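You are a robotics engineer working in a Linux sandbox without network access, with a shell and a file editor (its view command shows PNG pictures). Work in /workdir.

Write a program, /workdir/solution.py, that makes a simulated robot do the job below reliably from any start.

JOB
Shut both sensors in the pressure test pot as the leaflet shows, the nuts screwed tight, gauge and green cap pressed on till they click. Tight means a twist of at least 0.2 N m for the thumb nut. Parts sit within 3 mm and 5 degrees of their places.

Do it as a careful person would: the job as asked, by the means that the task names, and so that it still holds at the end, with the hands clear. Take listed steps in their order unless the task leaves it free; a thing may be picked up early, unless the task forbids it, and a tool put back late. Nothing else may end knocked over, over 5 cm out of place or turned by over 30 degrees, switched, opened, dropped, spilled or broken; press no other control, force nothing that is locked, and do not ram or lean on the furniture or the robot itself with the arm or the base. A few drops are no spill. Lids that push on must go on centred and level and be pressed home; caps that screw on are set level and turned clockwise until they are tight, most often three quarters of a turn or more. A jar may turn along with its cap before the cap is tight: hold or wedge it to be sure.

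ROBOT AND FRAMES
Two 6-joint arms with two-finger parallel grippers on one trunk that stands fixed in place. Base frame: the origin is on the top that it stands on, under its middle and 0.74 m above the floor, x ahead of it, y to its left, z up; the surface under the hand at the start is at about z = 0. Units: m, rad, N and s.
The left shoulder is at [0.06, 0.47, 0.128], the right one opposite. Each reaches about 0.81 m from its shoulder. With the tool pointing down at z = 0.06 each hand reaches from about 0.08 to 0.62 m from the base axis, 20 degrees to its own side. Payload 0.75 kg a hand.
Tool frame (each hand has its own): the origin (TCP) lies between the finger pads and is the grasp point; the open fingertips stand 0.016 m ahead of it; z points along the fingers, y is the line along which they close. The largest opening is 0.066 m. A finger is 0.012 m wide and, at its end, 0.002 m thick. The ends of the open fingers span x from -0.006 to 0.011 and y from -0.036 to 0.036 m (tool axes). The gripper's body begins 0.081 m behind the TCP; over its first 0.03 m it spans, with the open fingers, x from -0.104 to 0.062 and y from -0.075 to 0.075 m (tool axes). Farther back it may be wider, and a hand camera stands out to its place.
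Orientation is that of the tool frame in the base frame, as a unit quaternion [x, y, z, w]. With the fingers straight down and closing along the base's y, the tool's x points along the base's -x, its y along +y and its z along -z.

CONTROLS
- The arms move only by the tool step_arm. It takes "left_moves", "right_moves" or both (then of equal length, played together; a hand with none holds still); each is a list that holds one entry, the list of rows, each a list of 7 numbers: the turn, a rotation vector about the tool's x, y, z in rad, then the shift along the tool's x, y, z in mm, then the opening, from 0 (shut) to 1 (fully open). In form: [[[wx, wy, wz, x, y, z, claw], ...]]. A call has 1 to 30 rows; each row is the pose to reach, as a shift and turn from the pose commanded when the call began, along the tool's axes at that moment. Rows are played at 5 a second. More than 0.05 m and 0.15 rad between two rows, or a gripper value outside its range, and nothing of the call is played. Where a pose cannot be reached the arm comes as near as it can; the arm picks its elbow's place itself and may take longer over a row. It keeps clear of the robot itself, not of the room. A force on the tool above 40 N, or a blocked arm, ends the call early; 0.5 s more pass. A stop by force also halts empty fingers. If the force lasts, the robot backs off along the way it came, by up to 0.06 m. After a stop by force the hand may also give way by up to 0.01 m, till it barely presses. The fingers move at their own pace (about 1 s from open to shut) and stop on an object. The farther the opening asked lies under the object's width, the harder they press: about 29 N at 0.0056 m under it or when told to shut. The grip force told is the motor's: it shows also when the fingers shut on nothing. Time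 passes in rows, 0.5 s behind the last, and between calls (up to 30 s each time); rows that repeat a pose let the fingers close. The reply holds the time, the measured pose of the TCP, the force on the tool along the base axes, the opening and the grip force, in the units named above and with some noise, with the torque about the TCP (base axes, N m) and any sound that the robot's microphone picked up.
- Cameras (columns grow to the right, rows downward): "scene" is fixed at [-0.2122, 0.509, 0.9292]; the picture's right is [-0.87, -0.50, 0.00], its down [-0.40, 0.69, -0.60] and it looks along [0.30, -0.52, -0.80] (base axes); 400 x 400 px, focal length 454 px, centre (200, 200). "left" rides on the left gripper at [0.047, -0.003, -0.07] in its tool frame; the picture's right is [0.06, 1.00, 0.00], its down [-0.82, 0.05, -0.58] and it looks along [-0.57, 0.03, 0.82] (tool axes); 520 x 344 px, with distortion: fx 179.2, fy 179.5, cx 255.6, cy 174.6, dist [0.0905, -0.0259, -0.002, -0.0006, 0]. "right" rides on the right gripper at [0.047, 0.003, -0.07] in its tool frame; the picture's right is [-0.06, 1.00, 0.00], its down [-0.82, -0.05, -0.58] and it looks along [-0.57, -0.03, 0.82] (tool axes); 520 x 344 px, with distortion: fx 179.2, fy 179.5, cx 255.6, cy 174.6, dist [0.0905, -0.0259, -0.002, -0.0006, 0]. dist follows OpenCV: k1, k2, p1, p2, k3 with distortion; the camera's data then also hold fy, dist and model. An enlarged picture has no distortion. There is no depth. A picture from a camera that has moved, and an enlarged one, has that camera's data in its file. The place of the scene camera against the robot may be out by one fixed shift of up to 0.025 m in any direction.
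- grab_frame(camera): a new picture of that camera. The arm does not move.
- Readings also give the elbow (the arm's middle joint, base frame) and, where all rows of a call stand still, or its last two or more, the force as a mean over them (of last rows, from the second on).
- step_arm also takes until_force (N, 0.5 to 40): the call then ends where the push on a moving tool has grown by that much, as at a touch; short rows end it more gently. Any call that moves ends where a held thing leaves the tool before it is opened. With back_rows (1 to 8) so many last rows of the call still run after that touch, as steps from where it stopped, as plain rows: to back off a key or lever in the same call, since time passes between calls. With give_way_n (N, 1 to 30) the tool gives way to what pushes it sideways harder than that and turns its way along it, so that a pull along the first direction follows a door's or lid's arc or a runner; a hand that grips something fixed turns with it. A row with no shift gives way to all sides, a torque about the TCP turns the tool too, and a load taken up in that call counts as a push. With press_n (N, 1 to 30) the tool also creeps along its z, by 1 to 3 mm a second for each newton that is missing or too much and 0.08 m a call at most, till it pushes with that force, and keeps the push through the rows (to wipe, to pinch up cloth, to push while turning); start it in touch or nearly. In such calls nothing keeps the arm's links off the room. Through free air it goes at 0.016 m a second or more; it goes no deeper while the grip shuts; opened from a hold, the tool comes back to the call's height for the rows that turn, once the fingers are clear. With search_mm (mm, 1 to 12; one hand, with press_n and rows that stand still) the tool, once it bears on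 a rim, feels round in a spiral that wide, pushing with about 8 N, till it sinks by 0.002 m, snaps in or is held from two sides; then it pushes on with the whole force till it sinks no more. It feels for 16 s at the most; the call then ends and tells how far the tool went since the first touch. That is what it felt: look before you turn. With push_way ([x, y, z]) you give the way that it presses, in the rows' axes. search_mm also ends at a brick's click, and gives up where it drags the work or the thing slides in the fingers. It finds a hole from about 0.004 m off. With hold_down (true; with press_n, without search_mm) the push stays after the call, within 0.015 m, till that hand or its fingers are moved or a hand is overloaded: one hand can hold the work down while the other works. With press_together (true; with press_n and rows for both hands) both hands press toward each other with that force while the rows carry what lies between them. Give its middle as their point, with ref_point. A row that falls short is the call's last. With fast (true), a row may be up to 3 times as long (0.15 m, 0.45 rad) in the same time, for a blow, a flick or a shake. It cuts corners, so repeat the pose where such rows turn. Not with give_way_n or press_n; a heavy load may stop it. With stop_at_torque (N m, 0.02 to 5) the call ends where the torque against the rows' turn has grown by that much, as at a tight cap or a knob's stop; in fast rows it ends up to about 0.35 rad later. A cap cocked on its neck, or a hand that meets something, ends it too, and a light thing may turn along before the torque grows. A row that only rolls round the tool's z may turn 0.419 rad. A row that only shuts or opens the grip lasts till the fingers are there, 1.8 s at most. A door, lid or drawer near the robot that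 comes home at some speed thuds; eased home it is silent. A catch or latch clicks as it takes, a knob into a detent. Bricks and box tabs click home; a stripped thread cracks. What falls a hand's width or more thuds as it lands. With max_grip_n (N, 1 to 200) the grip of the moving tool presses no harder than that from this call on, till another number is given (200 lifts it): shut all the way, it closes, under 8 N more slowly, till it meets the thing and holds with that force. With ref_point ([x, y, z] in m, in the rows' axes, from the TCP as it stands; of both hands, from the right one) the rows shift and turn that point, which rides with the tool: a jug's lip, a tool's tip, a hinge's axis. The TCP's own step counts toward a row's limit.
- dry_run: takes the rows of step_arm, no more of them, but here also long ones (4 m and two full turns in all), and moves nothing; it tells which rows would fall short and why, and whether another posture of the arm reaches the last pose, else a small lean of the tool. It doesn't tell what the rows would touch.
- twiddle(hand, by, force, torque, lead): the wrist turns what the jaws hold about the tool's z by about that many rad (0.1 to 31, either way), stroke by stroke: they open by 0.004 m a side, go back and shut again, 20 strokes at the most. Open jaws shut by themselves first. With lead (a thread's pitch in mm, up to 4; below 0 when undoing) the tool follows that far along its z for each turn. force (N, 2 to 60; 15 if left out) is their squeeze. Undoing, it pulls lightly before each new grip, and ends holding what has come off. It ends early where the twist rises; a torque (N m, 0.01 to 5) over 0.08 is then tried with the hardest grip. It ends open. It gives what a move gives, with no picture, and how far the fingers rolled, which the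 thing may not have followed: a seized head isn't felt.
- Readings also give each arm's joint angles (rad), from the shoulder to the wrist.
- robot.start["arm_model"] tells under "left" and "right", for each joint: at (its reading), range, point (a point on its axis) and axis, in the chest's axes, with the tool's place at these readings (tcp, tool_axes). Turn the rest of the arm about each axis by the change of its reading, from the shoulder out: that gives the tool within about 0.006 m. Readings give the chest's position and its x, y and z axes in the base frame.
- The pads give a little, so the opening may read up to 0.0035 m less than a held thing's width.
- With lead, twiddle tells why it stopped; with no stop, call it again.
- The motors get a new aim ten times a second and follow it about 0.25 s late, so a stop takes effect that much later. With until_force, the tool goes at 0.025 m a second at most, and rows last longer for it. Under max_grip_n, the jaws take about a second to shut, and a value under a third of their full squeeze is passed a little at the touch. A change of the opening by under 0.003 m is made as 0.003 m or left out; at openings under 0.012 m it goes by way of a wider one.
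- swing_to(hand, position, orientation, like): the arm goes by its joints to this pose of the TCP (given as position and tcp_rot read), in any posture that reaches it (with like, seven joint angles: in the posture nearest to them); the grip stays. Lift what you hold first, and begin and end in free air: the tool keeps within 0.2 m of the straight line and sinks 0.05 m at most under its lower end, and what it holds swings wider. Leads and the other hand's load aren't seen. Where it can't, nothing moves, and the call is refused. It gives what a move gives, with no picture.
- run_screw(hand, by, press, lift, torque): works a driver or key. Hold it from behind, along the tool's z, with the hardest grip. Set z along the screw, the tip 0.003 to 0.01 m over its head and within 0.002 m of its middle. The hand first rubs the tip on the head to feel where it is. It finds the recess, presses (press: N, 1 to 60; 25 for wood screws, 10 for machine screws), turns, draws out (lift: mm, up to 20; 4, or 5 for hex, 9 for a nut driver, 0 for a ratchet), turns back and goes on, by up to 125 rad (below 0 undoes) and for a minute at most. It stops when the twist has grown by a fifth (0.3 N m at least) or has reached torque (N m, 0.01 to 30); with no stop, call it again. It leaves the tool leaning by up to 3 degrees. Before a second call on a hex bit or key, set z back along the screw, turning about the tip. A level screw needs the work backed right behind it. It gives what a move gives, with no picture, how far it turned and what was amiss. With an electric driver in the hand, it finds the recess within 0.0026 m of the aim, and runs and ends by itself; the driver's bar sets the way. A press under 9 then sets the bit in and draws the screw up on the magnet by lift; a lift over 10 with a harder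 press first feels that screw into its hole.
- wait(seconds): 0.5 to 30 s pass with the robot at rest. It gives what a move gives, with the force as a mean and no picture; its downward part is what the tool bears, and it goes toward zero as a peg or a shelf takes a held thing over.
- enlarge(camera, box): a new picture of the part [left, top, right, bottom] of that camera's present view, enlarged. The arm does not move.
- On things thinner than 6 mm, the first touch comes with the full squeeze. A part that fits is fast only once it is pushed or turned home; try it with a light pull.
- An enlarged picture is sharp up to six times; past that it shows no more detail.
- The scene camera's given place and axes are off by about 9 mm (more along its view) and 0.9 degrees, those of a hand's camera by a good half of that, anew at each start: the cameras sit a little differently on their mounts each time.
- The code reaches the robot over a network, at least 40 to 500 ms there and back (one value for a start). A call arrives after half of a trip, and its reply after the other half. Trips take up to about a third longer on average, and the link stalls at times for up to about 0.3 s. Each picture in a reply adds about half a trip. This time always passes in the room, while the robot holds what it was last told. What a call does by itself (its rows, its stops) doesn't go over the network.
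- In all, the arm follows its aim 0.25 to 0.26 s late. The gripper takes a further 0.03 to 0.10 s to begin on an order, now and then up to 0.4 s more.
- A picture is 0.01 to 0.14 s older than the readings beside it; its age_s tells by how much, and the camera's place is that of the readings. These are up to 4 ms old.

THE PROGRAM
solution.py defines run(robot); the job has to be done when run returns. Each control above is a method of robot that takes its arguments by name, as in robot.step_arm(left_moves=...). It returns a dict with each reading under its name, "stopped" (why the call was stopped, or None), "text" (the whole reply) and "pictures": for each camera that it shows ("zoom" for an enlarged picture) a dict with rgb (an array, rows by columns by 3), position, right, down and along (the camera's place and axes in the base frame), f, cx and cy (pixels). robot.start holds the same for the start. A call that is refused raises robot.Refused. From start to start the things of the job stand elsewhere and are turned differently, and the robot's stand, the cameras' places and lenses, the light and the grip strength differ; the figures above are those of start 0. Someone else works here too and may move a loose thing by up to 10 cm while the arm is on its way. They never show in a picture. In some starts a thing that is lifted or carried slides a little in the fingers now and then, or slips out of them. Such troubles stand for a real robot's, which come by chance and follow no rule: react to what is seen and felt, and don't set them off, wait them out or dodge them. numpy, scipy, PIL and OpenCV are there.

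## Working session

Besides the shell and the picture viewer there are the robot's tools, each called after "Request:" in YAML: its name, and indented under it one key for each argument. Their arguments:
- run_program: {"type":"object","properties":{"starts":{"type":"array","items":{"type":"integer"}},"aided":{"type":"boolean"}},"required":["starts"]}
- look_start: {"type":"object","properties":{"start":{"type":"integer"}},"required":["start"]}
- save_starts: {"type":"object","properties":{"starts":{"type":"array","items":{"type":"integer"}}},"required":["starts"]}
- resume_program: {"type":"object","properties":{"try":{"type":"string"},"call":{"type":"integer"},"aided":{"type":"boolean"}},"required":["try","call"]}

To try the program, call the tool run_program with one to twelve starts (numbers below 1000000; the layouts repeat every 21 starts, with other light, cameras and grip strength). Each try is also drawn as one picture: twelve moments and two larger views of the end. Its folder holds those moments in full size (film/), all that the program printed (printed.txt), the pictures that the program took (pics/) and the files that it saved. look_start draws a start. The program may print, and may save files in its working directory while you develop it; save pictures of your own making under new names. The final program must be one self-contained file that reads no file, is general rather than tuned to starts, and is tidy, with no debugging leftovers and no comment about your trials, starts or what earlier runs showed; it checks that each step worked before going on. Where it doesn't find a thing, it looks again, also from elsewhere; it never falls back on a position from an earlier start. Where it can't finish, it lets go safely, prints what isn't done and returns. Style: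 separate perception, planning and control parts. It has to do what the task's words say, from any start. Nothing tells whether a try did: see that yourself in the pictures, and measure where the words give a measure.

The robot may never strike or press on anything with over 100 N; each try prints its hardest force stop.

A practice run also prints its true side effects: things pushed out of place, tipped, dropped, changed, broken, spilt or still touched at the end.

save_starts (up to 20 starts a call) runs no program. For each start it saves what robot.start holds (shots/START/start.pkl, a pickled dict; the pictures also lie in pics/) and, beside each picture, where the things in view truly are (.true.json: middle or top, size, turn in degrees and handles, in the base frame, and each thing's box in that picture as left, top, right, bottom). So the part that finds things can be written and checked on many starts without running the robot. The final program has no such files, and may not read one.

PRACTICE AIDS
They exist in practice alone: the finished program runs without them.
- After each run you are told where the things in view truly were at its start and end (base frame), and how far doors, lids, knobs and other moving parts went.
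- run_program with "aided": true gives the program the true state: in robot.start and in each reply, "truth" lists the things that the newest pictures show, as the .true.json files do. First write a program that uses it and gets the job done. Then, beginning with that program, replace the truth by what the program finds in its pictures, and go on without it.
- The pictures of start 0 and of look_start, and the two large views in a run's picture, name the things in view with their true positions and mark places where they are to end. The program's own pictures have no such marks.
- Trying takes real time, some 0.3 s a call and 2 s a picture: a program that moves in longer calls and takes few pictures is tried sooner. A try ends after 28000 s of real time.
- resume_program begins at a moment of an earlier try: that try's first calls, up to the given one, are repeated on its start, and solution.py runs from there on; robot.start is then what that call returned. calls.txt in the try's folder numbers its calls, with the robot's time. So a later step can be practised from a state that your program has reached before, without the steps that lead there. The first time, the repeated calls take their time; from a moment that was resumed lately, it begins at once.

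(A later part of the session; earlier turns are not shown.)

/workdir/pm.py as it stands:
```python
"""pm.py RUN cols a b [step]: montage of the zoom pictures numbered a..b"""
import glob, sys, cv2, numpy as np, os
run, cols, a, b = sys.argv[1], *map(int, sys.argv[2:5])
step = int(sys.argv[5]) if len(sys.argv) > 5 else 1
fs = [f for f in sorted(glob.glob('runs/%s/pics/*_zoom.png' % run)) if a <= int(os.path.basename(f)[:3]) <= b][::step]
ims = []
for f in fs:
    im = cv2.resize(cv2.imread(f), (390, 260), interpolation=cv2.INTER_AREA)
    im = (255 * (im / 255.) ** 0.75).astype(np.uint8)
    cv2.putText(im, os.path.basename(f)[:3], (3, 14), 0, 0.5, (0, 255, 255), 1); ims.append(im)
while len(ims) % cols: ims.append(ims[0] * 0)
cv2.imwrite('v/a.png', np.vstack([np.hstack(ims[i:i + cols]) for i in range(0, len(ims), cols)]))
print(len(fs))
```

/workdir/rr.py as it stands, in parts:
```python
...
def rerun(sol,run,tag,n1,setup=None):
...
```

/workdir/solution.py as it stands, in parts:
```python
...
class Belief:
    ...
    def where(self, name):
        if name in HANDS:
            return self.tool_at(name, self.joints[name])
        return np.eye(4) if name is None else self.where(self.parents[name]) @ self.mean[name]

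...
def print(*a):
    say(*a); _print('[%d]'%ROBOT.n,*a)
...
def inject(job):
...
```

Request:
run_program:
  starts: [0,3,5,8]
  aided: true

```text
start 0: the program ran to its end; ended at 2363 s after 979 calls; force stops 2, the hardest at 43 N; side effects: none; picture: runs/060_start0/film.png
truly, at the start (base frame, m): test pot base middle [0.195, -0.022, 0.065], turned -90.0 degrees; lower seal middle [0.031, 0.144, 0.012], turned -80.0 degrees; sensor cradle middle [-0.01, 0.258, 0.01], turned -88.0 degrees; finished sensor middle [0.041, -0.19, 0.038], turned -68.0 degrees; finished sensor middle [0.072, -0.177, 0.038], turned -68.0 degrees; clear barrel middle [0.189, 0.306, 0.045], turned -89.0 degrees; upper seal middle [0.254, 0.171, 0.004], turned -85.0 degrees; pot lid middle [0.273, -0.213, 0.018], turned -80.0 degrees; thumb nut middle [0.216, -0.366, 0.008], turned -96.0 degrees; thumb nut middle [0.164, -0.373, 0.008], turned -81.0 degrees; thumb nut middle [0.292, -0.349, 0.008], turned -85.0 degrees; pressure gauge middle [0.085, -0.254, 0.027], turned -68.0 degrees; safety goggles middle [0.6, 0.54, 0.037], turned -76.0 degrees; sensor holder middle [0.068, -0.212, 0.008], turned -68.0 degrees; leaflet middle [0.499, -0.048, 0.133], turned -98.0 degrees
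truly, at the end (base frame, m): test pot base middle [0.197, -0.025, 0.065], turned -90.0 degrees; lower seal middle [0.211, -0.025, 0.017], turned -31.0 degrees; clear barrel middle [0.212, -0.025, 0.065], turned -97.0 degrees; pot lid middle [0.212, -0.024, 0.125], turned -90.0 degrees; thumb nut middle [0.18, -0.078, 0.128], turned -151.0 degrees; thumb nut middle [0.274, -0.025, 0.128], turned -177.0 degrees; pressure gauge middle [0.168, 0.155, 0.022], turned 132.0 degrees; seal rest middle [0.031, 0.146, 0.005], turned -82.0 degrees; sensor holder middle [0.068, -0.212, 0.008], turned -68.0 degrees; leaflet middle [0.499, -0.048, 0.133], turned -98.0 degrees
[33] INJECTED base [98. 18.]
[38] Trouble: the lower seal is not seen over the pot
[51] Trouble: the left hand has no room where it has to go
[54] Trouble: the left hand has no room where it has to go
[144] INJECTED holder [-50.  27.]
[149] Trouble: the sensor 1 is not where it was
[309] Trouble: the sensor 2 is not to be found
[450] STOPPED stopped in row 6 (left hand): the held thing left the tool; the commanded pose is now the measured one
[452] Trouble: something has slipped from the left hand
[912] INJECTED base [ -1. -76.]
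[913] STOPPED stopped in row 8 (right hand): the held thing left the tool; the commanded pose is now the measured one
[915] Trouble: something has slipped from the right hand
[944] STOPPED stopped in row 5 (right hand): the force on the tool passed its limit at 40 N (the readings are from after the
[946] Trouble: the right arm was stopped on its way
[949] Trouble: the right hand cannot reach
[952] Trouble: the right hand cannot reach
[955] Trouble: the right hand cannot reach
[958] Trouble: the right hand cannot reach
[961] Trouble: the right hand cannot reach
[964] Trouble: the right hand cannot reach
[964] Giving up: Trouble('all tries with the gauge have failed')
[972] STOPPED stopped in row 11 (right hand): the force on the tool passed its limit at 43 N (the readings are from after th
[974] Trouble: the right arm was stopped on its way
[979] Not done: 2 steps from press on the gauge

start 3: the program ran to its end; ended at 1179 s after 413 calls; force stops 0; side effects: none; picture: runs/060_start3/film.png
truly, at the start (base frame, m): test pot base middle [0.186, -0.009, 0.065], turned -88.0 degrees; lower seal middle [0.055, 0.149, 0.012], turned -97.0 degrees; sensor cradle middle [0.045, 0.322, 0.01], turned -110.0 degrees; finished sensor middle [0.049, -0.171, 0.038], turned -103.0 degrees; finished sensor middle [0.083, -0.179, 0.038], turned -103.0 degrees; clear barrel middle [0.221, 0.368, 0.045], turned -116.0 degrees; upper seal middle [0.286, 0.189, 0.004], turned -112.0 degrees; pot lid middle [0.209, -0.203, 0.018], turned -80.0 degrees; thumb nut middle [0.135, -0.343, 0.008], turned -100.0 degrees; thumb nut middle [0.186, -0.368, 0.008], turned -99.0 degrees; thumb nut middle [0.288, -0.345, 0.008], turned -81.0 degrees; pressure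 gauge middle [0.049, -0.249, 0.027], turned -103.0 degrees; safety goggles middle [0.6, 0.54, 0.037], turned -76.0 degrees; sensor holder middle [0.059, -0.204, 0.008], turned -103.0 degrees; leaflet middle [0.531, -0.084, 0.133], turned -83.0 degrees
truly, at the end (base frame, m): test pot base middle [0.191, -0.01, 0.065], turned -85.0 degrees; lower seal middle [0.196, 0.036, 0.076], turned 7.0 degrees; sensor cradle middle [0.045, 0.322, 0.01], turned -110.0 degrees; finished sensor middle [0.049, -0.171, 0.038], turned -103.0 degrees; finished sensor middle [0.083, -0.179, 0.038], turned -103.0 degrees; clear barrel middle [0.221, 0.368, 0.045], turned -116.0 degrees; upper seal middle [0.286, 0.189, 0.004], turned -112.0 degrees; pot lid middle [0.209, -0.203, 0.018], turned -80.0 degrees; thumb nut middle [0.135, -0.343, 0.008], turned -100.0 degrees; thumb nut middle [0.186, -0.368, 0.008], turned -99.0 degrees; thumb nut middle [0.288, -0.345, 0.008], turned -81.0 degrees; pressure gauge middle [0.049, -0.249, 0.027], turned -103.0 degrees; safety goggles middle [0.6, 0.54, 0.037], turned -76.0 degrees; sensor holder middle [0.059, -0.204, 0.008], turned -103.0 degrees; leaflet middle [0.531, -0.084, 0.133], turned -83.0 degrees
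[53] INJECTED base [ 65. -13.]
[58] Trouble: the lower seal is not seen over the pot
[79] STOPPED stopped in row 7 (left hand): the held thing left the tool; the commanded pose is now the measured one
[81] Trouble: something has slipped from the left hand
[111] STOPPED stopped in row 30 (right hand): the held thing left the tool; the commanded pose is now the measured one
[113] Trouble: something has slipped from the right hand
[163] Trouble: no hand can bring the lower seal to its place
[175] Trouble: no hand can bring the lower seal to its place
[188] Trouble: no hand can bring the lower seal to its place
[327] Trouble: the lower seal is not to be found
[408] Trouble: no hand can bring the lower seal to its place
[408] Giving up: Trouble('all tries with the lower seal have failed')
[413] Not done: 21 steps from put in the lower seal

start 5: the program ran to its end; ended at 1829 s after 874 calls; force stops 0; side effects: none; picture: runs/060_start5/film.png
truly, at the start (base frame, m): test pot base middle [0.235, -0.002, 0.065], turned -103.0 degrees; lower seal middle [0.047, 0.129, 0.012], turned -74.0 degrees; sensor cradle middle [0.009, 0.274, 0.01], turned -74.0 degrees; finished sensor middle [0.012, -0.171, 0.038], turned -106.0 degrees; finished sensor middle [0.045, -0.18, 0.038], turned -106.0 degrees; clear barrel middle [0.18, 0.338, 0.045], turned -111.0 degrees; upper seal middle [0.204, 0.187, 0.004], turned -107.0 degrees; pot lid middle [0.227, -0.201, 0.018], turned -87.0 degrees; thumb nut middle [0.127, -0.361, 0.008], turned -87.0 degrees; thumb nut middle [0.339, -0.336, 0.008], turned -120.0 degrees; thumb nut middle [0.182, -0.36, 0.008], turned -123.0 degrees; pressure gauge middle [0.008, -0.248, 0.027], turned -106.0 degrees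; inlet cap middle [0.107, -0.324, 0.007], turned -92.0 degrees; leaflet middle [0.479, 0.118, 0.133], turned -88.0 degrees; box of wood screws middle [0.64, -0.55, 0.026], turned -98.0 degrees; seal rest middle [0.047, 0.129, 0.005], turned -74.0 degrees
truly, at the end (base frame, m): test pot base middle [0.239, -0.003, 0.065], turned -102.0 degrees; lower seal middle [0.254, -0.006, 0.017], turned -90.0 degrees; sensor cradle middle [0.254, -0.007, 0.036], turned -102.0 degrees; finished sensor middle [0.244, -0.005, 0.067], turned -103.0 degrees; finished sensor middle [0.263, -0.009, 0.067], turned -102.0 degrees; clear barrel middle [0.253, -0.007, 0.065], turned -111.0 degrees; upper seal middle [0.253, -0.006, 0.109], turned -134.0 degrees; pot lid middle [0.254, -0.006, 0.125], turned -102.0 degrees; thumb nut middle [0.235, 0.053, 0.128], turned 131.0 degrees; thumb nut middle [0.315, -0.019, 0.128], turned 139.0 degrees; thumb nut middle [0.212, -0.053, 0.128], turned -165.0 degrees; pressure gauge middle [0.254, -0.006, 0.153], turned -115.0 degrees; inlet cap middle [0.165, 0.012, 0.031], turned -25.0 degrees; leaflet middle [0.479, 0.118, 0.133], turned -88.0 degrees; box of wood screws middle [0.64, -0.55, 0.026], turned -98.0 degrees; seal rest middle [0.048, 0.13, 0.005], turned -75.0 degrees
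[35] INJECTED base [-36.  48.]
[40] Trouble: the lower seal is not seen over the pot
[80] Trouble: the cradle is not where it was
[121] INJECTED holder [ 69. -29.]
[126] Trouble: the sensor 1 is not where it was
[259] INJECTED base [38. 60.]
[264] Trouble: the barrel is not seen over the pot
[280] Trouble: the left hand has no room where it has to go
[283] Trouble: the left hand has no room where it has to go
[287] Trouble: the left hand has no room where it has to go
[303] Trouble: the barrel is not in
[776] Trouble: the gauge is not where it was
[874] The pot is shut.

start 8: the program ran to its end; ended at 2045 s after 1167 calls; force stops 0; side effects: none; picture: runs/060_start8/film.png
truly, at the start (base frame, m): test pot base middle [0.173, 0.003, 0.065], turned 104.0 degrees; lower seal middle [0.266, -0.205, 0.012], turned 79.0 degrees; sensor cradle middle [0.246, -0.338, 0.01], turned 102.0 degrees; finished sensor middle [0.295, 0.179, 0.038], turned 75.0 degrees; finished sensor middle [0.262, 0.188, 0.038], turned 75.0 degrees; clear barrel middle [0.11, -0.324, 0.045], turned 128.0 degrees; upper seal middle [0.075, -0.161, 0.004], turned 91.0 degrees; pot lid middle [0.004, 0.19, 0.018], turned 93.0 degrees; thumb nut middle [0.188, 0.235, 0.008], turned 127.0 degrees; thumb nut middle [-0.08, 0.313, 0.008], turned 113.0 degrees; pressure gauge middle [0.298, 0.257, 0.027], turned 75.0 degrees; inlet cap middle [0.27, 0.325, 0.007], turned 96.0 degrees; sensor holder middle [0.286, 0.212, 0.008], turned 75.0 degrees; seal rest middle [0.266, -0.205, 0.005], turned 79.0 degrees
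truly, at the end (base frame, m): test pot base middle [0.173, 0.007, 0.065], turned 101.0 degrees; lower seal middle [0.159, 0.004, 0.017], turned 82.0 degrees; sensor cradle middle [0.158, 0.004, 0.036], turned 101.0 degrees; finished sensor middle [0.168, 0.006, 0.067], turned 101.0 degrees; finished sensor middle [0.148, 0.003, 0.067], turned 101.0 degrees; clear barrel middle [0.159, 0.004, 0.065], turned 46.0 degrees; pot lid middle [0.159, 0.004, 0.125], turned -19.0 degrees; thumb nut middle [0.179, 0.062, 0.128], turned 92.0 degrees; thumb nut middle [0.199, -0.043, 0.128], turned 39.0 degrees; thumb nut middle [0.098, -0.008, 0.128], turned 56.0 degrees; pressure gauge middle [0.159, 0.004, 0.153], turned 66.0 degrees; inlet cap middle [0.244, 0.11, 0.007], turned -6.0 degrees; sensor holder middle [0.287, 0.212, 0.008], turned 75.0 degrees; seal rest middle [0.265, -0.206, 0.005], turned 77.0 degrees
[55] INJECTED base [58. 10.]
[60] Trouble: the lower seal is not seen over the pot
[135] INJECTED holder [74. 20.]
[140] Trouble: the sensor 1 is not where it was
[315] INJECTED base [-1. 96.]
[320] Trouble: the lid is not seen over the pot
[336] Trouble: the left hand has no room where it has to go
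[339] Trouble: the left hand has no room where it has to go
[908] Trouble: the cap did not click
[933] Trouble: the cap did not click
[954] Trouble: the cap did not click
[1011] Trouble: the cap did not click
[1036] Trouble: the cap did not click
[1060] Trouble: the cap did not click
[1125] Trouble: the cap did not click
[1149] Trouble: the cap did not click
[1149] Giving up: Trouble('all tries with the cap have failed')
[1167] Not done: 1 steps from press on the cap
```

```bash
cd /workdir
awk -F'[[|]' '$2>=315 && $2<=362' runs/060_start8/log.txt | grep -v 'votes\|CHECKP\|errors\|\]    left\|\]    right\|stroke' | cut -c1-260 | head -50; awk -F'[[|]' '$2>=880 && $2<=912' runs/060_start8/log.txt | grep -v 'votes\|CHECKP\|errors\|\]    left\|\]    right\|stroke' | cut -c1-220 | head -40
```

```text
[315|578s]   look left lid:162/0.86/1
[315|578s] held: width 21.6 vs plan [ 0.19 -0.2   0.12 -0.16  0.02  0.38]
[315|578s] INJECTED base [-1. 96.]
[317|583s]   look left !base:0/0.00/0 lid:162/0.82/0
[318|583s]   look right !base:313/0.07/1 lid:157/0.81/4 !holder:56/0.00/0 !upper seal:105/0.09/1 !barrel:27/0.07/0
[319|583s]   look left !base:0/0.00/0
[320|583s]   look right !base:347/0.07/2 !holder:62/0.00/0 !upper seal:120/0.05/1 !barrel:30/0.03/0
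[320|583s] inspect lid [ 1.18 -0.15 32.94] tilt 0.45 change [-0.22 -0.02  0.07  0.58  0.55  0.5 ]
[320|583s] Trouble: the lid is not seen over the pot
[320|583s] recover lid believed [152.46  93.04 140.87] left truth [([0.156, 0.096, 0.158], 0)]
[322|586s]   look left lid:162/0.83/0
[324|587s]   look left !base:0/0.00/0
[325|587s]   look right !base:347/0.06/1 !holder:62/0.00/0 !upper seal:123/0.06/0 !barrel:30/0.10/0
[326|587s]   look left !base:0/0.00/0
[327|587s]   look right !base:347/0.06/4 !holder:63/0.00/0 !upper seal:124/0.06/0 !barrel:30/0.10/0
[329|591s]   look right !base:365/0.04/2 !upper seal:165/0.03/1 !barrel:31/0.06/0
[331|597s]   stock right 
[333|603s]   stock right 
[336|611s]   stock right 
[336|611s] Trouble: the left hand has no room where it has to go
[336|611s] recover lid believed [152.54  93.55 141.99] left truth [([0.157, 0.096, 0.159], 0)]
[338|612s]   look left lid:162/0.73/0
[339|613s] Trouble: the left hand has no room where it has to go
[339|613s] recover lid believed [152.41  93.75 142.3 ] left truth [([0.156, 0.096, 0.159], 0)]
[341|614s]   look left lid:162/0.75/0
[347|640s]   look left lid:153/0.87/0
[350|646s] release lid [-165.59  103.57 -107.59] F [3.1, -6.6, -1.6]
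[353|649s]   look left lid:145/0.81/1
[354|649s]   look right lid:259/0.96/1 !holder:39/0.00/0
[354|649s] set aside lid [345.49  35.12  17.66] tilt 0 {'centre': [0.35, 0.039, 0.018], 'yaw': 5.0, 'tilt': 0, 'foot_top_z': [0.0, 0.035]}
[358|658s]   stock left 
[881|1594s]   look left cap:93/0.98/2
[886|1602s]   look left cap:63/0.97/1
[886|1602s] held: width 12.4 vs plan [-0.05  0.24  0.11  0.07 -0.03 -0.42]
[889|1612s]   look left cap:62/0.53/0
[890|1612s]   look left !base:138/0.51/3
[891|1612s]   look right base:249/0.53/0 !holder:33/0.03/0 !gauge:27/0.30/0
[891|1612s] inspect cap [-1.05 -2.11 23.5 ] tilt 0.33 change [-0.03 -0.08  0.    0.05  0.14  0.  ]
[895|1619s]   look left cap:66/0.56/0
[896|1619s]   look left !base:125/0.51/1
[897|1619s]   look right base:253/0.53/0 !holder:32/0.00/0
[897|1619s] inspect cap [ 0.38  0.47 18.22] tilt 0.09 change [ 0.06 -0.12 -0.05 -0.03 -0.02 -0.16]
[902|1630s]   peck cap [0.24 0.05 7.02] F [-0.2, 1.4, -2.8]
[903|1630s]   look left cap:63/0.63/0
[904|1630s]   look left !base:93/0.49/1
[905|1630s]   look right base:242/0.54/0 !holder:33/0.00/0 !gauge:24/0.21/0
[905|1630s] inspect cap [ 0.3  -0.07  6.88] tilt 0.44 change [-0.01  0.25 -0.01 -0.08  0.12 -0.14]
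[906|1633s]   push 8 [array([-2.09, -5.98, -3.77])] miss [-2.09  5.77 -8.63] 2.12 deg F [-1.0, -1.7, 3.2] 
[907|1634s]   push 13 [array([ -5.91, -10.75, -15.31])] miss [ -2.19  11.75 -15.29] 3.67 deg F [-1.4, -1.5, 3.8] 
[908|1635s] Trouble: the cap did not click
[908|1635s] recover cap believed [93.49 82.09  9.82] left truth [([0.098, 0.084, 0.017], 3)]
[910|1636s]   look left cap:43/0.98/0 !base:69/0.00/0
```

```bash
cd /workdir && f() { awk -F'[[|]' -v a=$2 -v b=$3 '$2>=a && $2<=b' runs/060_start$1/log.txt | grep -v 'votes\|CHECKP\|errors\|\]    left\|\]    right\|stroke\|stock' | cut -c1-210; }; f 3 53 165; echo; f 0 905 950
```

```text
[53|114s]   look left lower seal:101/0.59/11
[53|114s] held: width 5.0 vs plan [-3.65  2.68  0.54 -0.67  0.48 -0.71]
[53|114s] INJECTED base [ 65. -13.]
[55|120s]   look left !base:353/0.01/1 lower seal:131/0.89/4
[56|120s]   look right !base:520/0.04/2 lower seal:105/0.99/3
[57|120s]   look left !base:407/0.01/1
[58|120s]   look right !base:558/0.04/3
[58|120s] inspect lower seal [  1.39   2.1  124.16] tilt 7.55 change [ 5.81 -4.89  0.48  2.89 -0.43 -4.8 ]
[58|120s] Trouble: the lower seal is not seen over the pot
[58|120s] recover lower seal believed [272.81 -23.59 138.28] left truth [([0.272, -0.024, 0.142], 8)]
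[60|125s]   look left lower seal:136/0.88/0 !base:352/0.01/0
[63|128s]   look left !base:408/0.01/1
[64|128s]   look right !base:561/0.03/0
[65|128s]   look left !base:410/0.01/0
[66|128s]   look right !base:561/0.03/0
[68|135s]   look right !base:639/0.04/1
[79|164s] STOPPED stopped in row 7 (left hand): the held thing left the tool; the commanded pose is now the measured one
[79|164s] HEARD thud
[81|166s] Trouble: something has slipped from the left hand
[81|166s] recover lower seal believed [224.33 -14.46 168.65] left truth [([0.244, -0.036, 0.021], 17)]
[96|200s] identify lower seal True 4 lead [239.31 -35.12  16.88] at [243.21 -36.5   19.91] tilt 17 yaw -1 good 4 truth [([0.244, -0.036, 0.021], 17)]
[96|200s] pick lower seal right at [212.95 -74.49  35.47] lean 26 to [204.62  -9.96  13.92]
[101|218s]   look right lower seal:191/0.94/5
[104|222s]   look right lower seal:175/0.83/1
[110|232s]   look right lower seal:148/0.82/26
[110|232s] held: width 5.1 vs plan [ 1.08  1.68 -2.2  -2.55  1.82 -0.21]
[111|240s] STOPPED stopped in row 30 (right hand): the held thing left the tool; the commanded pose is now the measured one
[113|241s] Trouble: something has slipped from the right hand
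[113|241s] recover lower seal believed [206.2   -8.3  168.47] right truth [([0.196, 0.036, 0.076], 70)]
[117|244s]   look left base:542/0.63/5 !lower seal:74/0.20/3
[118|244s]   look right base:568/0.69/3 !lower seal:75/0.19/12
[119|244s]   look left !lower seal:150/0.03/1
[120|244s]   look right !lower seal:57/0.12/7
[122|249s]   look left base:574/0.65/1 !lower seal:82/0.29/6
[126|258s]   look right base:649/0.69/1 !lower seal:67/0.27/10
[128|263s]   look right base:611/0.70/7 !lower seal:82/0.18/6
[140|297s] identify lower seal False 3 lead [  78.4  -355.76   34.3 ] at [  56.04 -427.31   20.89] tilt 23 yaw -60 good 0 truth [([0.196, 0.036, 0.076], 70)]
[151|331s] identify lower seal False 3 lead [ 70.55 350.88  34.3 ] at [ 61.6  422.43  20.89] tilt 23 yaw 60 good 0 truth [([0.196, 0.036, 0.076], 70)]
[161|363s] identify lower seal True 4 lead [191.14  22.61  34.56] at [195.05  34.92  74.88] tilt 70 yaw 44 good 4 truth [([0.196, 0.036, 0.076], 70)]
[163|372s] Trouble: no hand can bring the lower seal to its place
[163|372s] recover lower seal believed [193.38  36.61  74.04] None truth [([0.196, 0.036, 0.076], 70)]

[907|2170s]   look right gauge:237/0.89/3 !holder:26/0.00/0
[912|2179s]   look right gauge:252/0.90/0 !holder:25/0.00/0
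[912|2179s] held: width 48.4 vs plan [-0.28  0.05 -0.24  0.49  0.09  1.5 ]
[912|2179s] INJECTED base [ -1. -76.]
[913|2183s] STOPPED stopped in row 8 (right hand): the held thing left the tool; the commanded pose is now the measured one
[915|2185s] Trouble: something has slipped from the right hand
[915|2185s] recover gauge believed [  86.98 -250.47  127.92] right truth [([0.046, -0.199, 0.038], 180)]
[929|2221s] identify gauge True 4 lead [  44.83 -199.38   37.82] at [  45.17 -199.71   36.91] tilt 179 yaw 51 good 4 truth [([0.046, -0.199, 0.038], 180)]
[929|2221s] pick gauge right at [  38.97 -194.8    29.89] lean 44 to [255.33  54.91  24.9 ]
[933|2248s]   look right gauge:195/0.74/3 !holder:38/0.00/0
[936|2253s]   look right gauge:214/0.69/6 !holder:38/0.00/0
[941|2262s]   look right gauge:189/0.71/0 !holder:33/0.00/0
[941|2262s] held: width 48.6 vs plan [-0.16 -0.28 -0.28  0.14 -0.41  0.88]
[944|2280s] STOPPED stopped in row 5 (right hand): the force on the tool passed its limit at 40 N (the readings are from after the
[946|2282s] Trouble: the right arm was stopped on its way
[946|2282s] recover gauge believed [273.88  37.16 132.19] right truth [([0.258, 0.056, 0.137], 123)]
[949|2284s]   look right gauge:125/0.54/15
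[949|2284s] Trouble: the right hand cannot reach
[949|2284s] recover gauge believed [270.59  38.08 145.66] right truth [([0.258, 0.055, 0.138], 123)]
```

```bash
cd /workdir && f() { awk -F'[[|]' -v a=$2 -v b=$3 '$2>=a && $2<=b' runs/060_start$1/log.txt | grep -v 'CHECKP\|errors\|\]    left\|\]    right\|stroke\|\]   look\|inspect\|peck' | cut -c1-230; }; f 0 144 340 | grep -v "stock\|votes"; echo; f 0 149 175 | grep "votes\|stock" | cut -c1-250 | head -14; ls runs/060_start3/*.pkl; grep -n "marked" src/c_perception.py
```

```text
[144|310s] DONE? cradle [ 0.17 -0.03 -0.42] tilt 0.1 yaw 179.9 truth {'centre': [0.21, -0.022, 0.036], 'yaw': -90.0, 'tilt': 0, 'foot_top_z': [0.026, 0.046]}
[144|310s] ===== put in the sensor 1
[144|310s] INJECTED holder [-50.  27.]
[144|310s] pick sensor 1 right at [  18.99 -147.91   69.93] lean 0 to [220.96 -21.49  32.66]
[149|325s] Trouble: the sensor 1 is not where it was
[149|325s] recover sensor 1 believed [  20.45 -151.04    4.37] None truth [([0.041, -0.19, 0.038], 0), ([0.072, -0.177, 0.038], 0)]
[162|358s] identify sensor 1 False 4 lead [  72.15 -177.51   39.13] at [  71.27 -169.43   42.87] tilt 7 yaw 114 good 1 truth [([0.041, -0.19, 0.038], 0), ([0.072, -0.177, 0.038], 0)]
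[171|390s] identify sensor 1 False 4 lead [  77.53 -224.81    5.85] at [  77.53 -239.93   39.87] tilt 68 yaw 69 good 0 truth [([0.041, -0.19, 0.038], 0), ([0.072, -0.177, 0.038], 0)]
[180|433s] identify sensor 1 False 2 lead [  73.94 -393.99   28.53] at [  93.64 -413.9     8.66] tilt 96 yaw -43 good 1 truth [([0.041, -0.19, 0.038], 0), ([0.072, -0.177, 0.038], 0)]
[187|457s] identify sensor 1 False 3 lead [-94.86 147.76  32.31] at [  93.64 -413.9     8.66] tilt 96 yaw -43 good 0 truth [([0.041, -0.19, 0.038], 0), ([0.072, -0.177, 0.038], 0)]
[197|496s] identify sensor 1 False 4 lead [  56.49 -186.8    48.76] at [  70.58 -181.91   37.46] tilt 19 yaw 118 good 1 truth [([0.041, -0.19, 0.038], 0), ([0.072, -0.177, 0.038], 0)]
[206|533s] identify sensor 1 False 2 lead [ 104.84 -420.6    28.53] at [ 104.02 -425.14   19.08] tilt 88 yaw 138 good 1 truth [([0.041, -0.19, 0.038], 0), ([0.072, -0.177, 0.038], 0)]
[215|565s] identify sensor 1 False 4 lead [  58.95 -197.93   24.75] at [  72.89 -170.03   29.74] tilt 9 yaw 115 good 1 truth [([0.041, -0.19, 0.038], 0), ([0.072, -0.177, 0.038], 0)]
[224|598s] identify sensor 1 False 4 lead [  72.98 -227.42   32.31] at [  49.39 -230.94   36.27] tilt 73 yaw 56 good 1 truth [([0.041, -0.19, 0.038], 0), ([0.072, -0.177, 0.038], 0)]
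[236|639s] identify sensor 1 False 4 lead [  88.66 -258.06   32.31] at [  57.75 -211.56   23.36] tilt 77 yaw 24 good 1 truth [([0.041, -0.19, 0.038], 0), ([0.072, -0.177, 0.038], 0)]
[246|684s] identify sensor 1 False 2 lead [  70.71 -404.71    5.85] at [  96.25 -413.41    4.84] tilt 97 yaw -47 good 1 truth [([0.041, -0.19, 0.038], 0), ([0.072, -0.177, 0.038], 0)]
[256|724s] identify sensor 1 True 4 lead [  44.56 -193.48    5.85] at [  71.75 -178.06   38.34] tilt 0 yaw 112 good 4 truth [([0.041, -0.19, 0.038], 0), ([0.072, -0.177, 0.038], 0)]
[309|900s] Trouble: the sensor 2 is not to be found
[309|900s] recover sensor 1 believed [  71.6  -178.14    4.46] None truth [([0.041, -0.19, 0.038], 0), ([0.072, -0.177, 0.038], 0)]
[322|937s] identify sensor 1 True 4 lead [  72.41 -178.1    38.17] at [  71.85 -178.29   38.37] tilt 3 yaw 113 good 3 truth [([0.041, -0.19, 0.038], 0), ([0.072, -0.177, 0.038], 0)]
[322|937s] pick sensor 1 right at [  71.04 -173.66   69.77] lean 3 to [220.43 -22.03  32.87]
[334|968s] held: width 6.8 vs plan [-1.53  0.24 -0.63  1.12 -1.08  0.63]

[154|332s]   stock right !gauge:52/0.02/0 !sensor 2:29/0.00/0
[154|332s]   votes {'upper seal': 11, 'lower seal': np.int64(3), 'cradle': 5, 'barrel': 9, 'base': 3, 'lid': 8, 'gauge': 4, 'nut 1': 2, 'nut 2': 3, 'nut 3': 3, 'cap': 4, 'holder': 1, 'sensor 1': 1, 'sensor 2': 3}
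[173|400s]   stock right !gauge:61/0.10/0 !sensor 2:34/0.12/0
[173|400s]   votes {'upper seal': 12, 'lower seal': np.int64(4), 'cradle': 6, 'barrel': 9, 'base': 4, 'lid': 9, 'gauge': 4, 'nut 1': 2, 'nut 2': 4, 'nut 3': 4, 'cap': 5, 'holder': 1, 'sensor 1': 1, 'sensor 2': 3}
runs/060_start3/cp_21.pkl
runs/060_start3/cp_22.pkl
runs/060_start3/log.pkl
351:        self.count, self.share, self.marks, self.marked, self.surprise, self.strength = 0, 0.0, 0, 0.0, 0.0, 0.0
372:        return (self.strength + 0.03 * self.marked) * (self.count >= 12) - 0.001 * self.surprise
413:        self.marked = (self.agreeing & outline.marks).sum() / max(self.marks, 12)
486:                and (fit.marks < 40 or fit.marked > 0.28))
504:        twisted = name == 'lid' and fit.marks >= 8 and fit.marked < 0.25
512:        if likely and (not self.good(fit) or moved.marked > 0.5):
```

```bash
cd /workdir && python3 pm.py 058_start70 6 24 62
```

```text
11
```

View /workdir/v/a.png

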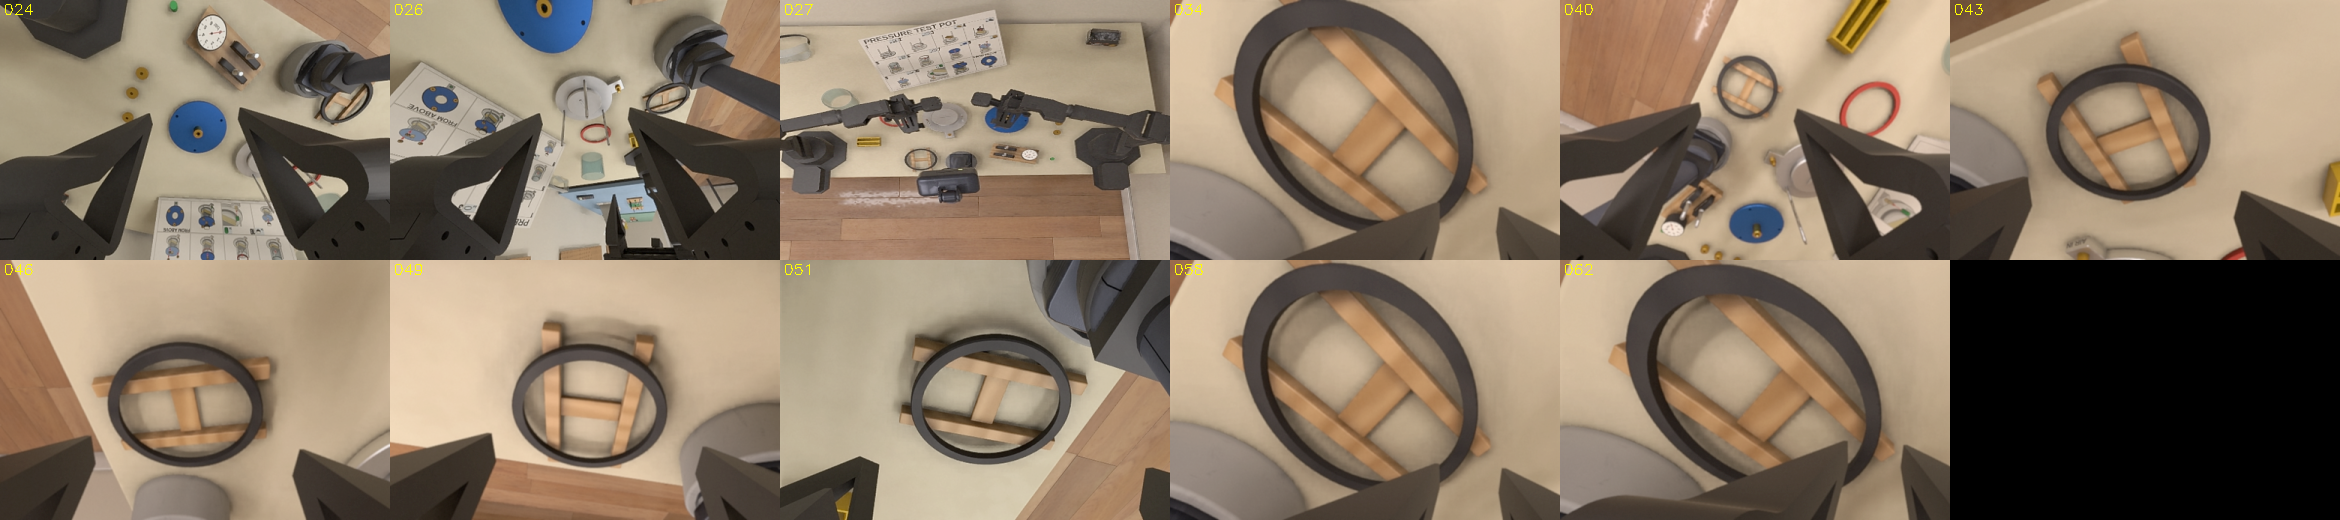

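```bash
cd /workdir && for r in runs/04[89]_* runs/05[0-7]_*; do [ -f $r/log.txt ] && grep -A40 "is not where it was" $r/log.txt | grep "not where it was\|recover \|identify.*True" | head -3 | cut -c1-150 | sed "s|^|$(basename $r) |" | sed 's/truth.*//' ; done | grep -v Trouble | head -50
```

```text
048_start28 [54|123s] recover cradle believed [103.85 300.88  -0.22] None 
048_start31 [172|291s] recover upper seal believed [227.06 187.1   -0.32] None 
049_start39 [280|510s] recover nut 1 believed [ 90.77 349.37  -0.25] None 
049_start39 [287|522s] recover nut 1 believed [ 31.61 390.67   0.08] None 
051_start43 [77|175s] recover cradle believed [ 85.44 305.87   0.02] None 
051_start45 [106|212s] recover cradle believed [ 41.27 321.17   0.52] None 
051_start51 [55|122s] recover cradle believed [ 76.91 273.68   0.03] None 
054_start3 [75|168s] recover cradle believed [ 40.85 321.14   0.36] None 
054_start3 [89|203s] identify cradle True 4 lead [ 88.77 280.82  32.1 ] at [ 93.36 278.19  10.66] tilt 0 sil 1.53 500/4/t0 499/4/t0 499/4/t0 179/4/t179 178/4/t17
054_start5 [58|141s] recover cradle believed [  6.37 276.34   0.13] None 
054_start5 [69|171s] identify cradle True 3 lead [  6.2  278.62  35.78] at [  4.12 274.7   12.26] tilt 1 sil 1.46 377/3/t1 377/3/t1 377/3/t1 146/3/t179 144/3/t17
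054_start8 [252|501s] recover barrel believed [ 102.42 -327.19    0.68] None 
054_start8 [263|527s] identify barrel True 3 lead [ 168.24 -304.51   45.  ] at [ 168.28 -304.25   44.42] tilt 0 sil 2.04 137/3/t0 134/3/t0 -59/0/t90 -72/0/t23 -7
055_start0 [280|636s] recover upper seal believed [253.95 171.97  -1.21] None 
055_start0 [294|674s] identify upper seal True 4 lead [325.05 139.55   4.  ] at [326.81 139.05   2.1 ] tilt 0 sil 0.44 366/4/t0 
056_start59 [255|524s] recover lid believed [ 194.46 -208.53    0.03] None 
056_start59 [269|562s] identify lid True 4 lead [ 162.68 -266.67   17.51] at [ 163.31 -268.19   17.41] tilt 0 yaw 26 good 4 
056_start60 [57|152s] recover cradle believed [ 196.43 -362.36    0.35] None 
056_start60 [70|191s] identify cradle True 3 lead [ 264.12 -436.59   10.  ] at [ 262.95 -434.71   10.81] tilt 0 yaw 82 good 3 
056_start61 [187|361s] recover barrel believed [200.77 317.39   0.6 ] None 
056_start61 [201|396s] identify barrel True 4 lead [147.69 278.75  45.  ] at [144.   276.87  44.73] tilt 0 yaw -1 good 4 
056_start65 [209|413s] recover upper seal believed [239.77 171.93  -0.9 ] None 
056_start65 [223|448s] identify upper seal True 4 lead [284.51 253.58   4.  ] at [282.73 254.14   3.69] tilt 0 yaw 0 good 4 
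057_start12 [208|399s] recover lid believed [ 98.58 211.58  -0.31] None 
057_start12 [221|433s] identify lid True 4 lead [ 49.3  167.9   17.51] at [ 51.36 168.24  17.61] tilt 0 yaw 103 good 4 
057_start20 [437|902s] recover nut 3 believed [ 154.08 -261.74    0.08] None 
057_start20 [448|929s] identify nut 3 True 3 lead [ 251.05 -272.95    7.5 ] at [ 249.5  -271.86    6.27] tilt 1 yaw -127 good 3 
057_start4 [181|384s] recover barrel believed [251.55 327.88   0.26] None 
057_start4 [192|411s] identify barrel True 3 lead [325.99 331.82  45.  ] at [325.66 331.93  44.62] tilt 0 yaw -0 good 3 
```

```bash
cd /workdir && cat rr.py t72.py ed.py; grep -n "def gap_between" -A22 src/a_geometry.py; grep -n "def is_upright" -A5 src/a_geometry.py; grep -n "    def " src/c_perception.py | sed 's/ *def //' | tr '\n' ' '
```

```text
# replays a logged run through a dev build from a checkpoint; returns the module and job at the given call
import lab, pickle, sys, os, types, cv2, glob
class End(BaseException): pass
class Fake:
    class Refused(Exception): pass
    def __init__(s,run,n0,n1,start): s.L=[x for x in lab.replay(run) if n0<x[0]<=n1]; s.start=start
    def __getattr__(s,k):
        def call(**kw):
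            if not s.L: raise End()
            n,kind,_,r=s.L.pop(0); assert kind==k,(n,kind,k)
            r=dict(r)
            if kind=='enlarge': r['pictures']={'zoom':lab.picture(r)}
            return r
        return call
def rerun(sol,run,tag,n1,setup=None):
    M=types.ModuleType('sol'); exec(compile(open(sol).read(),sol,'exec'),M.__dict__); sys.modules['<run_path>']=M; sys.modules['sol']=M
    cp=glob.glob('/workdir/runs/%s/cp_%s.pkl'%(run,tag))[0]; st=pickle.load(open(cp,'rb'))
    os.makedirs('/tmp/rr',exist_ok=True); os.chdir('/tmp/rr')
    job=M.begin(Fake(run,st['n'],n1,st['start']),cp)
    if setup: setup(M,job)
    try: job.do()
    except End: pass
    except M.Trouble as t: print('ended',t)
    os.chdir('/workdir'); return M,job
from rr import *
import numpy as np
def setup(M,job):
    @M.patch(M.Arm,'follow')
    def _(orig,self,path,free=True):
        B=self.belief
        if len(path)>20 and B.carried_by(self.hand):
            R=M.Room(B,self.hand); n=B.carried_by(self.hand)[0]
            for q in path[::2]:
                T=B.tool_at(self.hand,q); P=T@B.mean[n]
                print(M.ROBOT.n,T[:3,3].round(),R.gaps(q,self.width).round(1),'low',M.apply(P,B.parts[n].points)[:,2].min().round(1),'tilt %.0f'%(M.tilt_of(P)/M.DEG),'rest',round(M.gap_between(P,B.parts[n],*B.clutter[0],99),1), self.chain.forward(q)[0][:3,3].round())
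        return orig(self,path,free)
M,job=rerun('/workdir/solution.py','056_start67','20',70,setup)
def sub(f,a,b,n=1):
    s=open(f).read(); assert s.count(a)>=1,(f,a); assert n!=1 or s.count(a)==1,(f,a,s.count(a)); open(f,'w').write(s.replace(a,b))
def between(f,a,b,new):
    s=open(f).read(); i=s.index(a); j=s.index(b,i) if b else len(s); open(f,'w').write(s[:i]+new+s[j:])
A,B_,C,D,E_,F,G=['/workdir/src/%s.py'%n for n in 'a_geometry b_parts c_perception d_finder e_planning f_control g_job'.split()]
219:def gap_between(A, a, B, b, limit):
220-    """The distance between two placed shapes, or `limit` if it is more."""
221-    T = inverse(B) @ A
222-    if length(apply(T, a.middle) - b.middle) > a.radius + b.radius + limit:
223-        return limit
224-    for T, first, second in ((T, a, b), (inverse(T), b, a)):
225-        points = apply(T, first.points)
226-        points = points[np.all((points > second.low - abs(limit)) & (points < second.high + abs(limit)), axis=1)]
227-        if len(points):
228-            limit = min(limit, second.distance(points).min())
229-    return limit
230-
231-
232-@functools.lru_cache(None)
233-def bar(radius, span):
234-    return Shape(Round('robot', radius, 0, span))
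235-
236-
237-def link(start, end, radius):
238-    """Pose and shape of a round bar between two points."""
239-    span = np.subtract(end, start)
240-    side = unit(np.cross(span, (0.36, 0.48, 0.8)))
241-    return pose(start, np.c_[side, np.cross(unit(span), side), unit(span)]), bar(radius, round(length(span)))
81:def is_upright(T):
82-    return tilt_of(T) < 20 * DEG
83-
84-
85-class Round:
86-    """An upright cylinder, cone or tube. `skin` and `top` name how its faces look."""
37:__init__(self, start): 53:forget(self): 62:enter(self, name, mean, doubt, parent=None): 72:put(self, name, T, doubt, parent=None): 76:loosen(self, name, doubt, frame=np.eye(4)): 81:unsettle(self, name, amount=1.0): 88:attach(self, name, parent): 96:sense(self, reading): 107:move_joints(self, hand, q): 117:arm(self, hand, q): 128:joints_for(self, hand, T, near=None): 137:tool_at(self, hand, q): 140:where(self, name): 145:jacobian(self, name): 157:between(self, base, name): 160:relative(self, base, name): 164:doubt(self, base, name): 169:corrected(self, mean, change): 173:learn(self, J, miss, doubt): 180:tie(self, camera, name, doubt): 186:limbs(self, hand, q): 192:arm_bodies(self, hand, q=None): 196:carried_by(self, frame): 199:blockers(self): 208:__init__(self, belief, camera, picture): 217:flatten_shadows(self): 222:pixels(self, points): 225:rays(self, pixels): 228:holds(self, pixels, border=3): 264:__init__(self, view, camera, T, shape, bodies): 288:__len__(self): 291:keep(self, which): 296:project(self, A): 303:slopes(self, directions): 310:contrast(self, steps): 313:best_shift(self, cov, flows): 324:offsets(self, reach): 348:__init__(self, belief, view, name, shape=None, near=False, start=np.zeros(6)): 360:or_better(self): 371:merit(self): 374:trace(self): 380:take(self, step): 385:run(self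): 416:swell(self, outline): 420:improve(self, outline, reach): 440:softened(self): 446:accept(self): 459:__init__(self, robot, belief): 464:box(self, camera, points): 478:view(self, camera, points=None): 483:good(self, fit): 488:judge(self, fit): 498:confirm(self, view, name, near=False): 501:follow(self, view, name): 517:look(self, camera, *names): 524:measure_fingers(self, hand): 
```

```bash
cd /workdir && cp solution.py old/sol_060.py && grep -H "identify.*seal True" runs/05[3-7]_*/log.txt runs/060*/log.txt | sed 's/lead.*\] at/at/; s/sil .*good/good/; s/runs.//; s/.log.txt//' | cut -c1-170 | awk '!seen[$1 substr($0,index($0," at "),14)]++' | cut -c1-170 | head -40; ls old/*.py
```

```text
055_start0:[52|134s] identify lower seal True 4 at [ 36.5  115.73  12.22] tilt 10 sil 0.28 374/4/t10 truth [([0.037, 0.116, 0.012], 10)]
055_start0:[294|674s] identify upper seal True 4 at [326.81 139.05   2.1 ] tilt 0 sil 0.44 366/4/t0 truth [([0.327, 0.139, 0.004], 0)]
055_start0:[324|750s] identify upper seal True 4 at [292.48 100.92   2.43] tilt 0 sil 0.37 329/4/t0 truth [([0.293, 0.101, 0.004], 0)]
055_start3:[70|159s] identify lower seal True 4 at [86.67 98.37  7.29] tilt 5 sil 0.56 387/4/t5 truth [([0.089, 0.1, 0.008], 5)]
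055_start3:[329|691s] identify upper seal True 4 at [280.33 138.1    4.1 ] tilt 0 sil 0.48 348/4/t0 truth [([0.282, 0.136, 0.004], 0)]
055_start5:[53|135s] identify lower seal True 4 at [85.97 77.57  8.15] tilt 6 sil 0.46 370/4/t6 truth [([0.09, 0.077, 0.009], 6)]
055_start5:[334|728s] identify upper seal True 4 at [226.12  57.69  78.78] tilt 87 sil 0.10 293/4/t87 93/4/t93 truth [([0.23, 0.058, 0.08], 87)]
055_start5:[359|796s] identify upper seal True 4 at [225.96  57.97  78.79] tilt 87 sil 0.12 236/4/t87 113/4/t93 truth [([0.23, 0.058, 0.08], 87)]
055_start5:[394|888s] identify upper seal True 4 at [225.97  57.97  79.12] tilt 87 sil 0.15 305/4/t87 131/4/t93 truth [([0.23, 0.058, 0.08], 87)]
055_start5:[483|1152s] identify upper seal True 4 at [226.12  57.83  78.52] tilt 87 sil 0.14 251/4/t87 truth [([0.23, 0.058, 0.08], 87)]
055_start8:[71|175s] identify lower seal True 4 at [209.62 -75.61  15.56] tilt 15 sil 0.12 405/4/t15 truth [([0.214, -0.072, 0.016], 15)]
055_start8:[474|965s] identify upper seal True 4 at [121.1  -73.71  49.79] tilt 63 sil 0.06 268/4/t63 truth [([0.126, -0.072, 0.05], 63)]
055_start8:[496|1029s] identify upper seal True 4 at [121.02 -73.56  49.86] tilt 63 sil 0.01 284/4/t63 truth [([0.126, -0.072, 0.05], 63)]
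055_start8:[590|1279s] identify upper seal True 4 at [120.99 -73.96  49.93] tilt 63 sil 0.05 272/4/t63 truth [([0.126, -0.072, 0.05], 63)]
056_start65:[223|448s] identify upper seal True 4 at [282.73 254.14   3.69] tilt 0 yaw 0 good 4 truth []
060_start0:[77|170s] identify lower seal True 3 at [345.41 314.98   0.73] tilt 1 yaw -3 good 3 truth [([0.344, 0.314, 0.003], 0)]
060_start0:[467|1234s] identify upper seal True 4 at [253.15 172.69   3.37] tilt 0 yaw -0 good 4 truth [([0.253, 0.172, 0.004], 0)]
060_start3:[96|200s] identify lower seal True 4 at [243.21 -36.5   19.91] tilt 17 yaw -1 good 4 truth [([0.244, -0.036, 0.021], 17)]
060_start3:[161|363s] identify lower seal True 4 at [195.05  34.92  74.88] tilt 70 yaw 44 good 4 truth [([0.196, 0.036, 0.076], 70)]
060_start3:[175|397s] identify lower seal True 4 at [195.31  34.83  75.01] tilt 70 yaw 44 good 4 truth [([0.196, 0.036, 0.076], 70)]
060_start3:[188|433s] identify lower seal True 4 at [195.12  35.07  74.9 ] tilt 70 yaw 43 good 4 truth [([0.196, 0.036, 0.076], 70)]
060_start3:[408|1160s] identify lower seal True 4 at [194.91  35.09  75.2 ] tilt 70 yaw 45 good 4 truth [([0.196, 0.036, 0.076], 70)]
old/e1.py
old/e2.py
old/e3.py
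old/e4.py
old/e5.py
old/sol_054.py
old/sol_056.py
old/sol_058.py
old/sol_060.py
old/t1.py
old/t10.py
old/t11.py
old/t12.py
old/t13.py
old/t14.py
old/t2.py
old/t3.py
old/t4.py
old/t5.py
old/t6.py
old/t7.py
old/t8.py
old/t9.py
old/xkin.py
```

```bash
cd /workdir && for r in 055_start5 055_start8; do grep "CHECKPOINT\|Trouble" runs/$r/log.txt | tail -12 | cut -c1-110 | head -6; tail -3 runs/$r/solution.py | cut -c1-200; done
cat > t74.py <<'EOF'
from rr import *
import numpy as np
def dump(job,f):
    B=job.belief
    pickle.dump(dict(belief={k:v for k,v in B.__dict__.items() if k not in('chains','parts','cache','clutter')},clutter=[T for T,_ in B.clutter],parts=list(B.parts),start=job.robot.start),open(f,'wb'))
run,tag,n=sys.argv[1],sys.argv[2],int(sys.argv[3])
def setup(M,job):
    if run.startswith('060'): M.inject(job)
    else:
        M.inject(job,['upper seal'],float(sys.argv[4]),float(sys.argv[5]))
M,job=rerun('/workdir/runs/%s/solution.py'%run,run,tag,n,setup)
dump(job,'/workdir/v/hang_%s.pkl'%run)
for n in job.belief.parts:
    if 'seal' in n or n=='base': print(n,job.belief.where(n).round(2)[:3].tolist())
EOF
time python3 t74.py 060_start3 21 161 2>&1 | tail -4
```

```text
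[291|624s] CHECKPOINT 16
[306|656s] Trouble: INJECTED upper seal at [224.  99. 143.]
[334|728s] Trouble: no hand can bring the upper seal to its place
[359|796s] Trouble: no hand can bring the upper seal to its place
[394|888s] Trouble: no hand can bring the upper seal to its place
[447|1043s] Trouble: the upper seal is not to be found
        raise Trouble('INJECTED %s at %s'%(name,at[:3,3].round()))
def run(robot):
    job=begin(robot); inject(job,['lower seal','cradle','barrel','upper seal','lid','cap'],0.05,0.6); full(job)
[412|824s] CHECKPOINT 16
[428|857s] Trouble: INJECTED upper seal at [105. -78. 166.]
[474|965s] Trouble: no hand can bring the upper seal to its place
[496|1029s] Trouble: no hand can bring the upper seal to its place
[547|1170s] Trouble: the upper seal is not to be found
[590|1279s] Trouble: no hand can bring the upper seal to its place
        raise Trouble('INJECTED %s at %s'%(name,at[:3,3].round()))
def run(robot):
    job=begin(robot); inject(job,['lower seal','cradle','barrel','upper seal','lid','cap'],0.05,0.6); full(job)
[113] Trouble: something has slipped from the right hand
upper seal [[1.0, -0.01, 0.0, 284.36], [0.01, 1.0, 0.0, 188.76], [-0.0, -0.0, 1.0, -0.73]]
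base [[0.09, 1.0, 0.0, 204.65], [-1.0, 0.09, -0.0, -10.09], [-0.0, -0.0, 1.0, -0.02]]
lower seal [[0.72, -0.25, 0.65, 193.05], [0.69, 0.24, -0.68, 36.91], [0.02, 0.94, 0.34, 73.85]]
real	0m32.933s
user	0m33.351s
sys	0m0.572s
```

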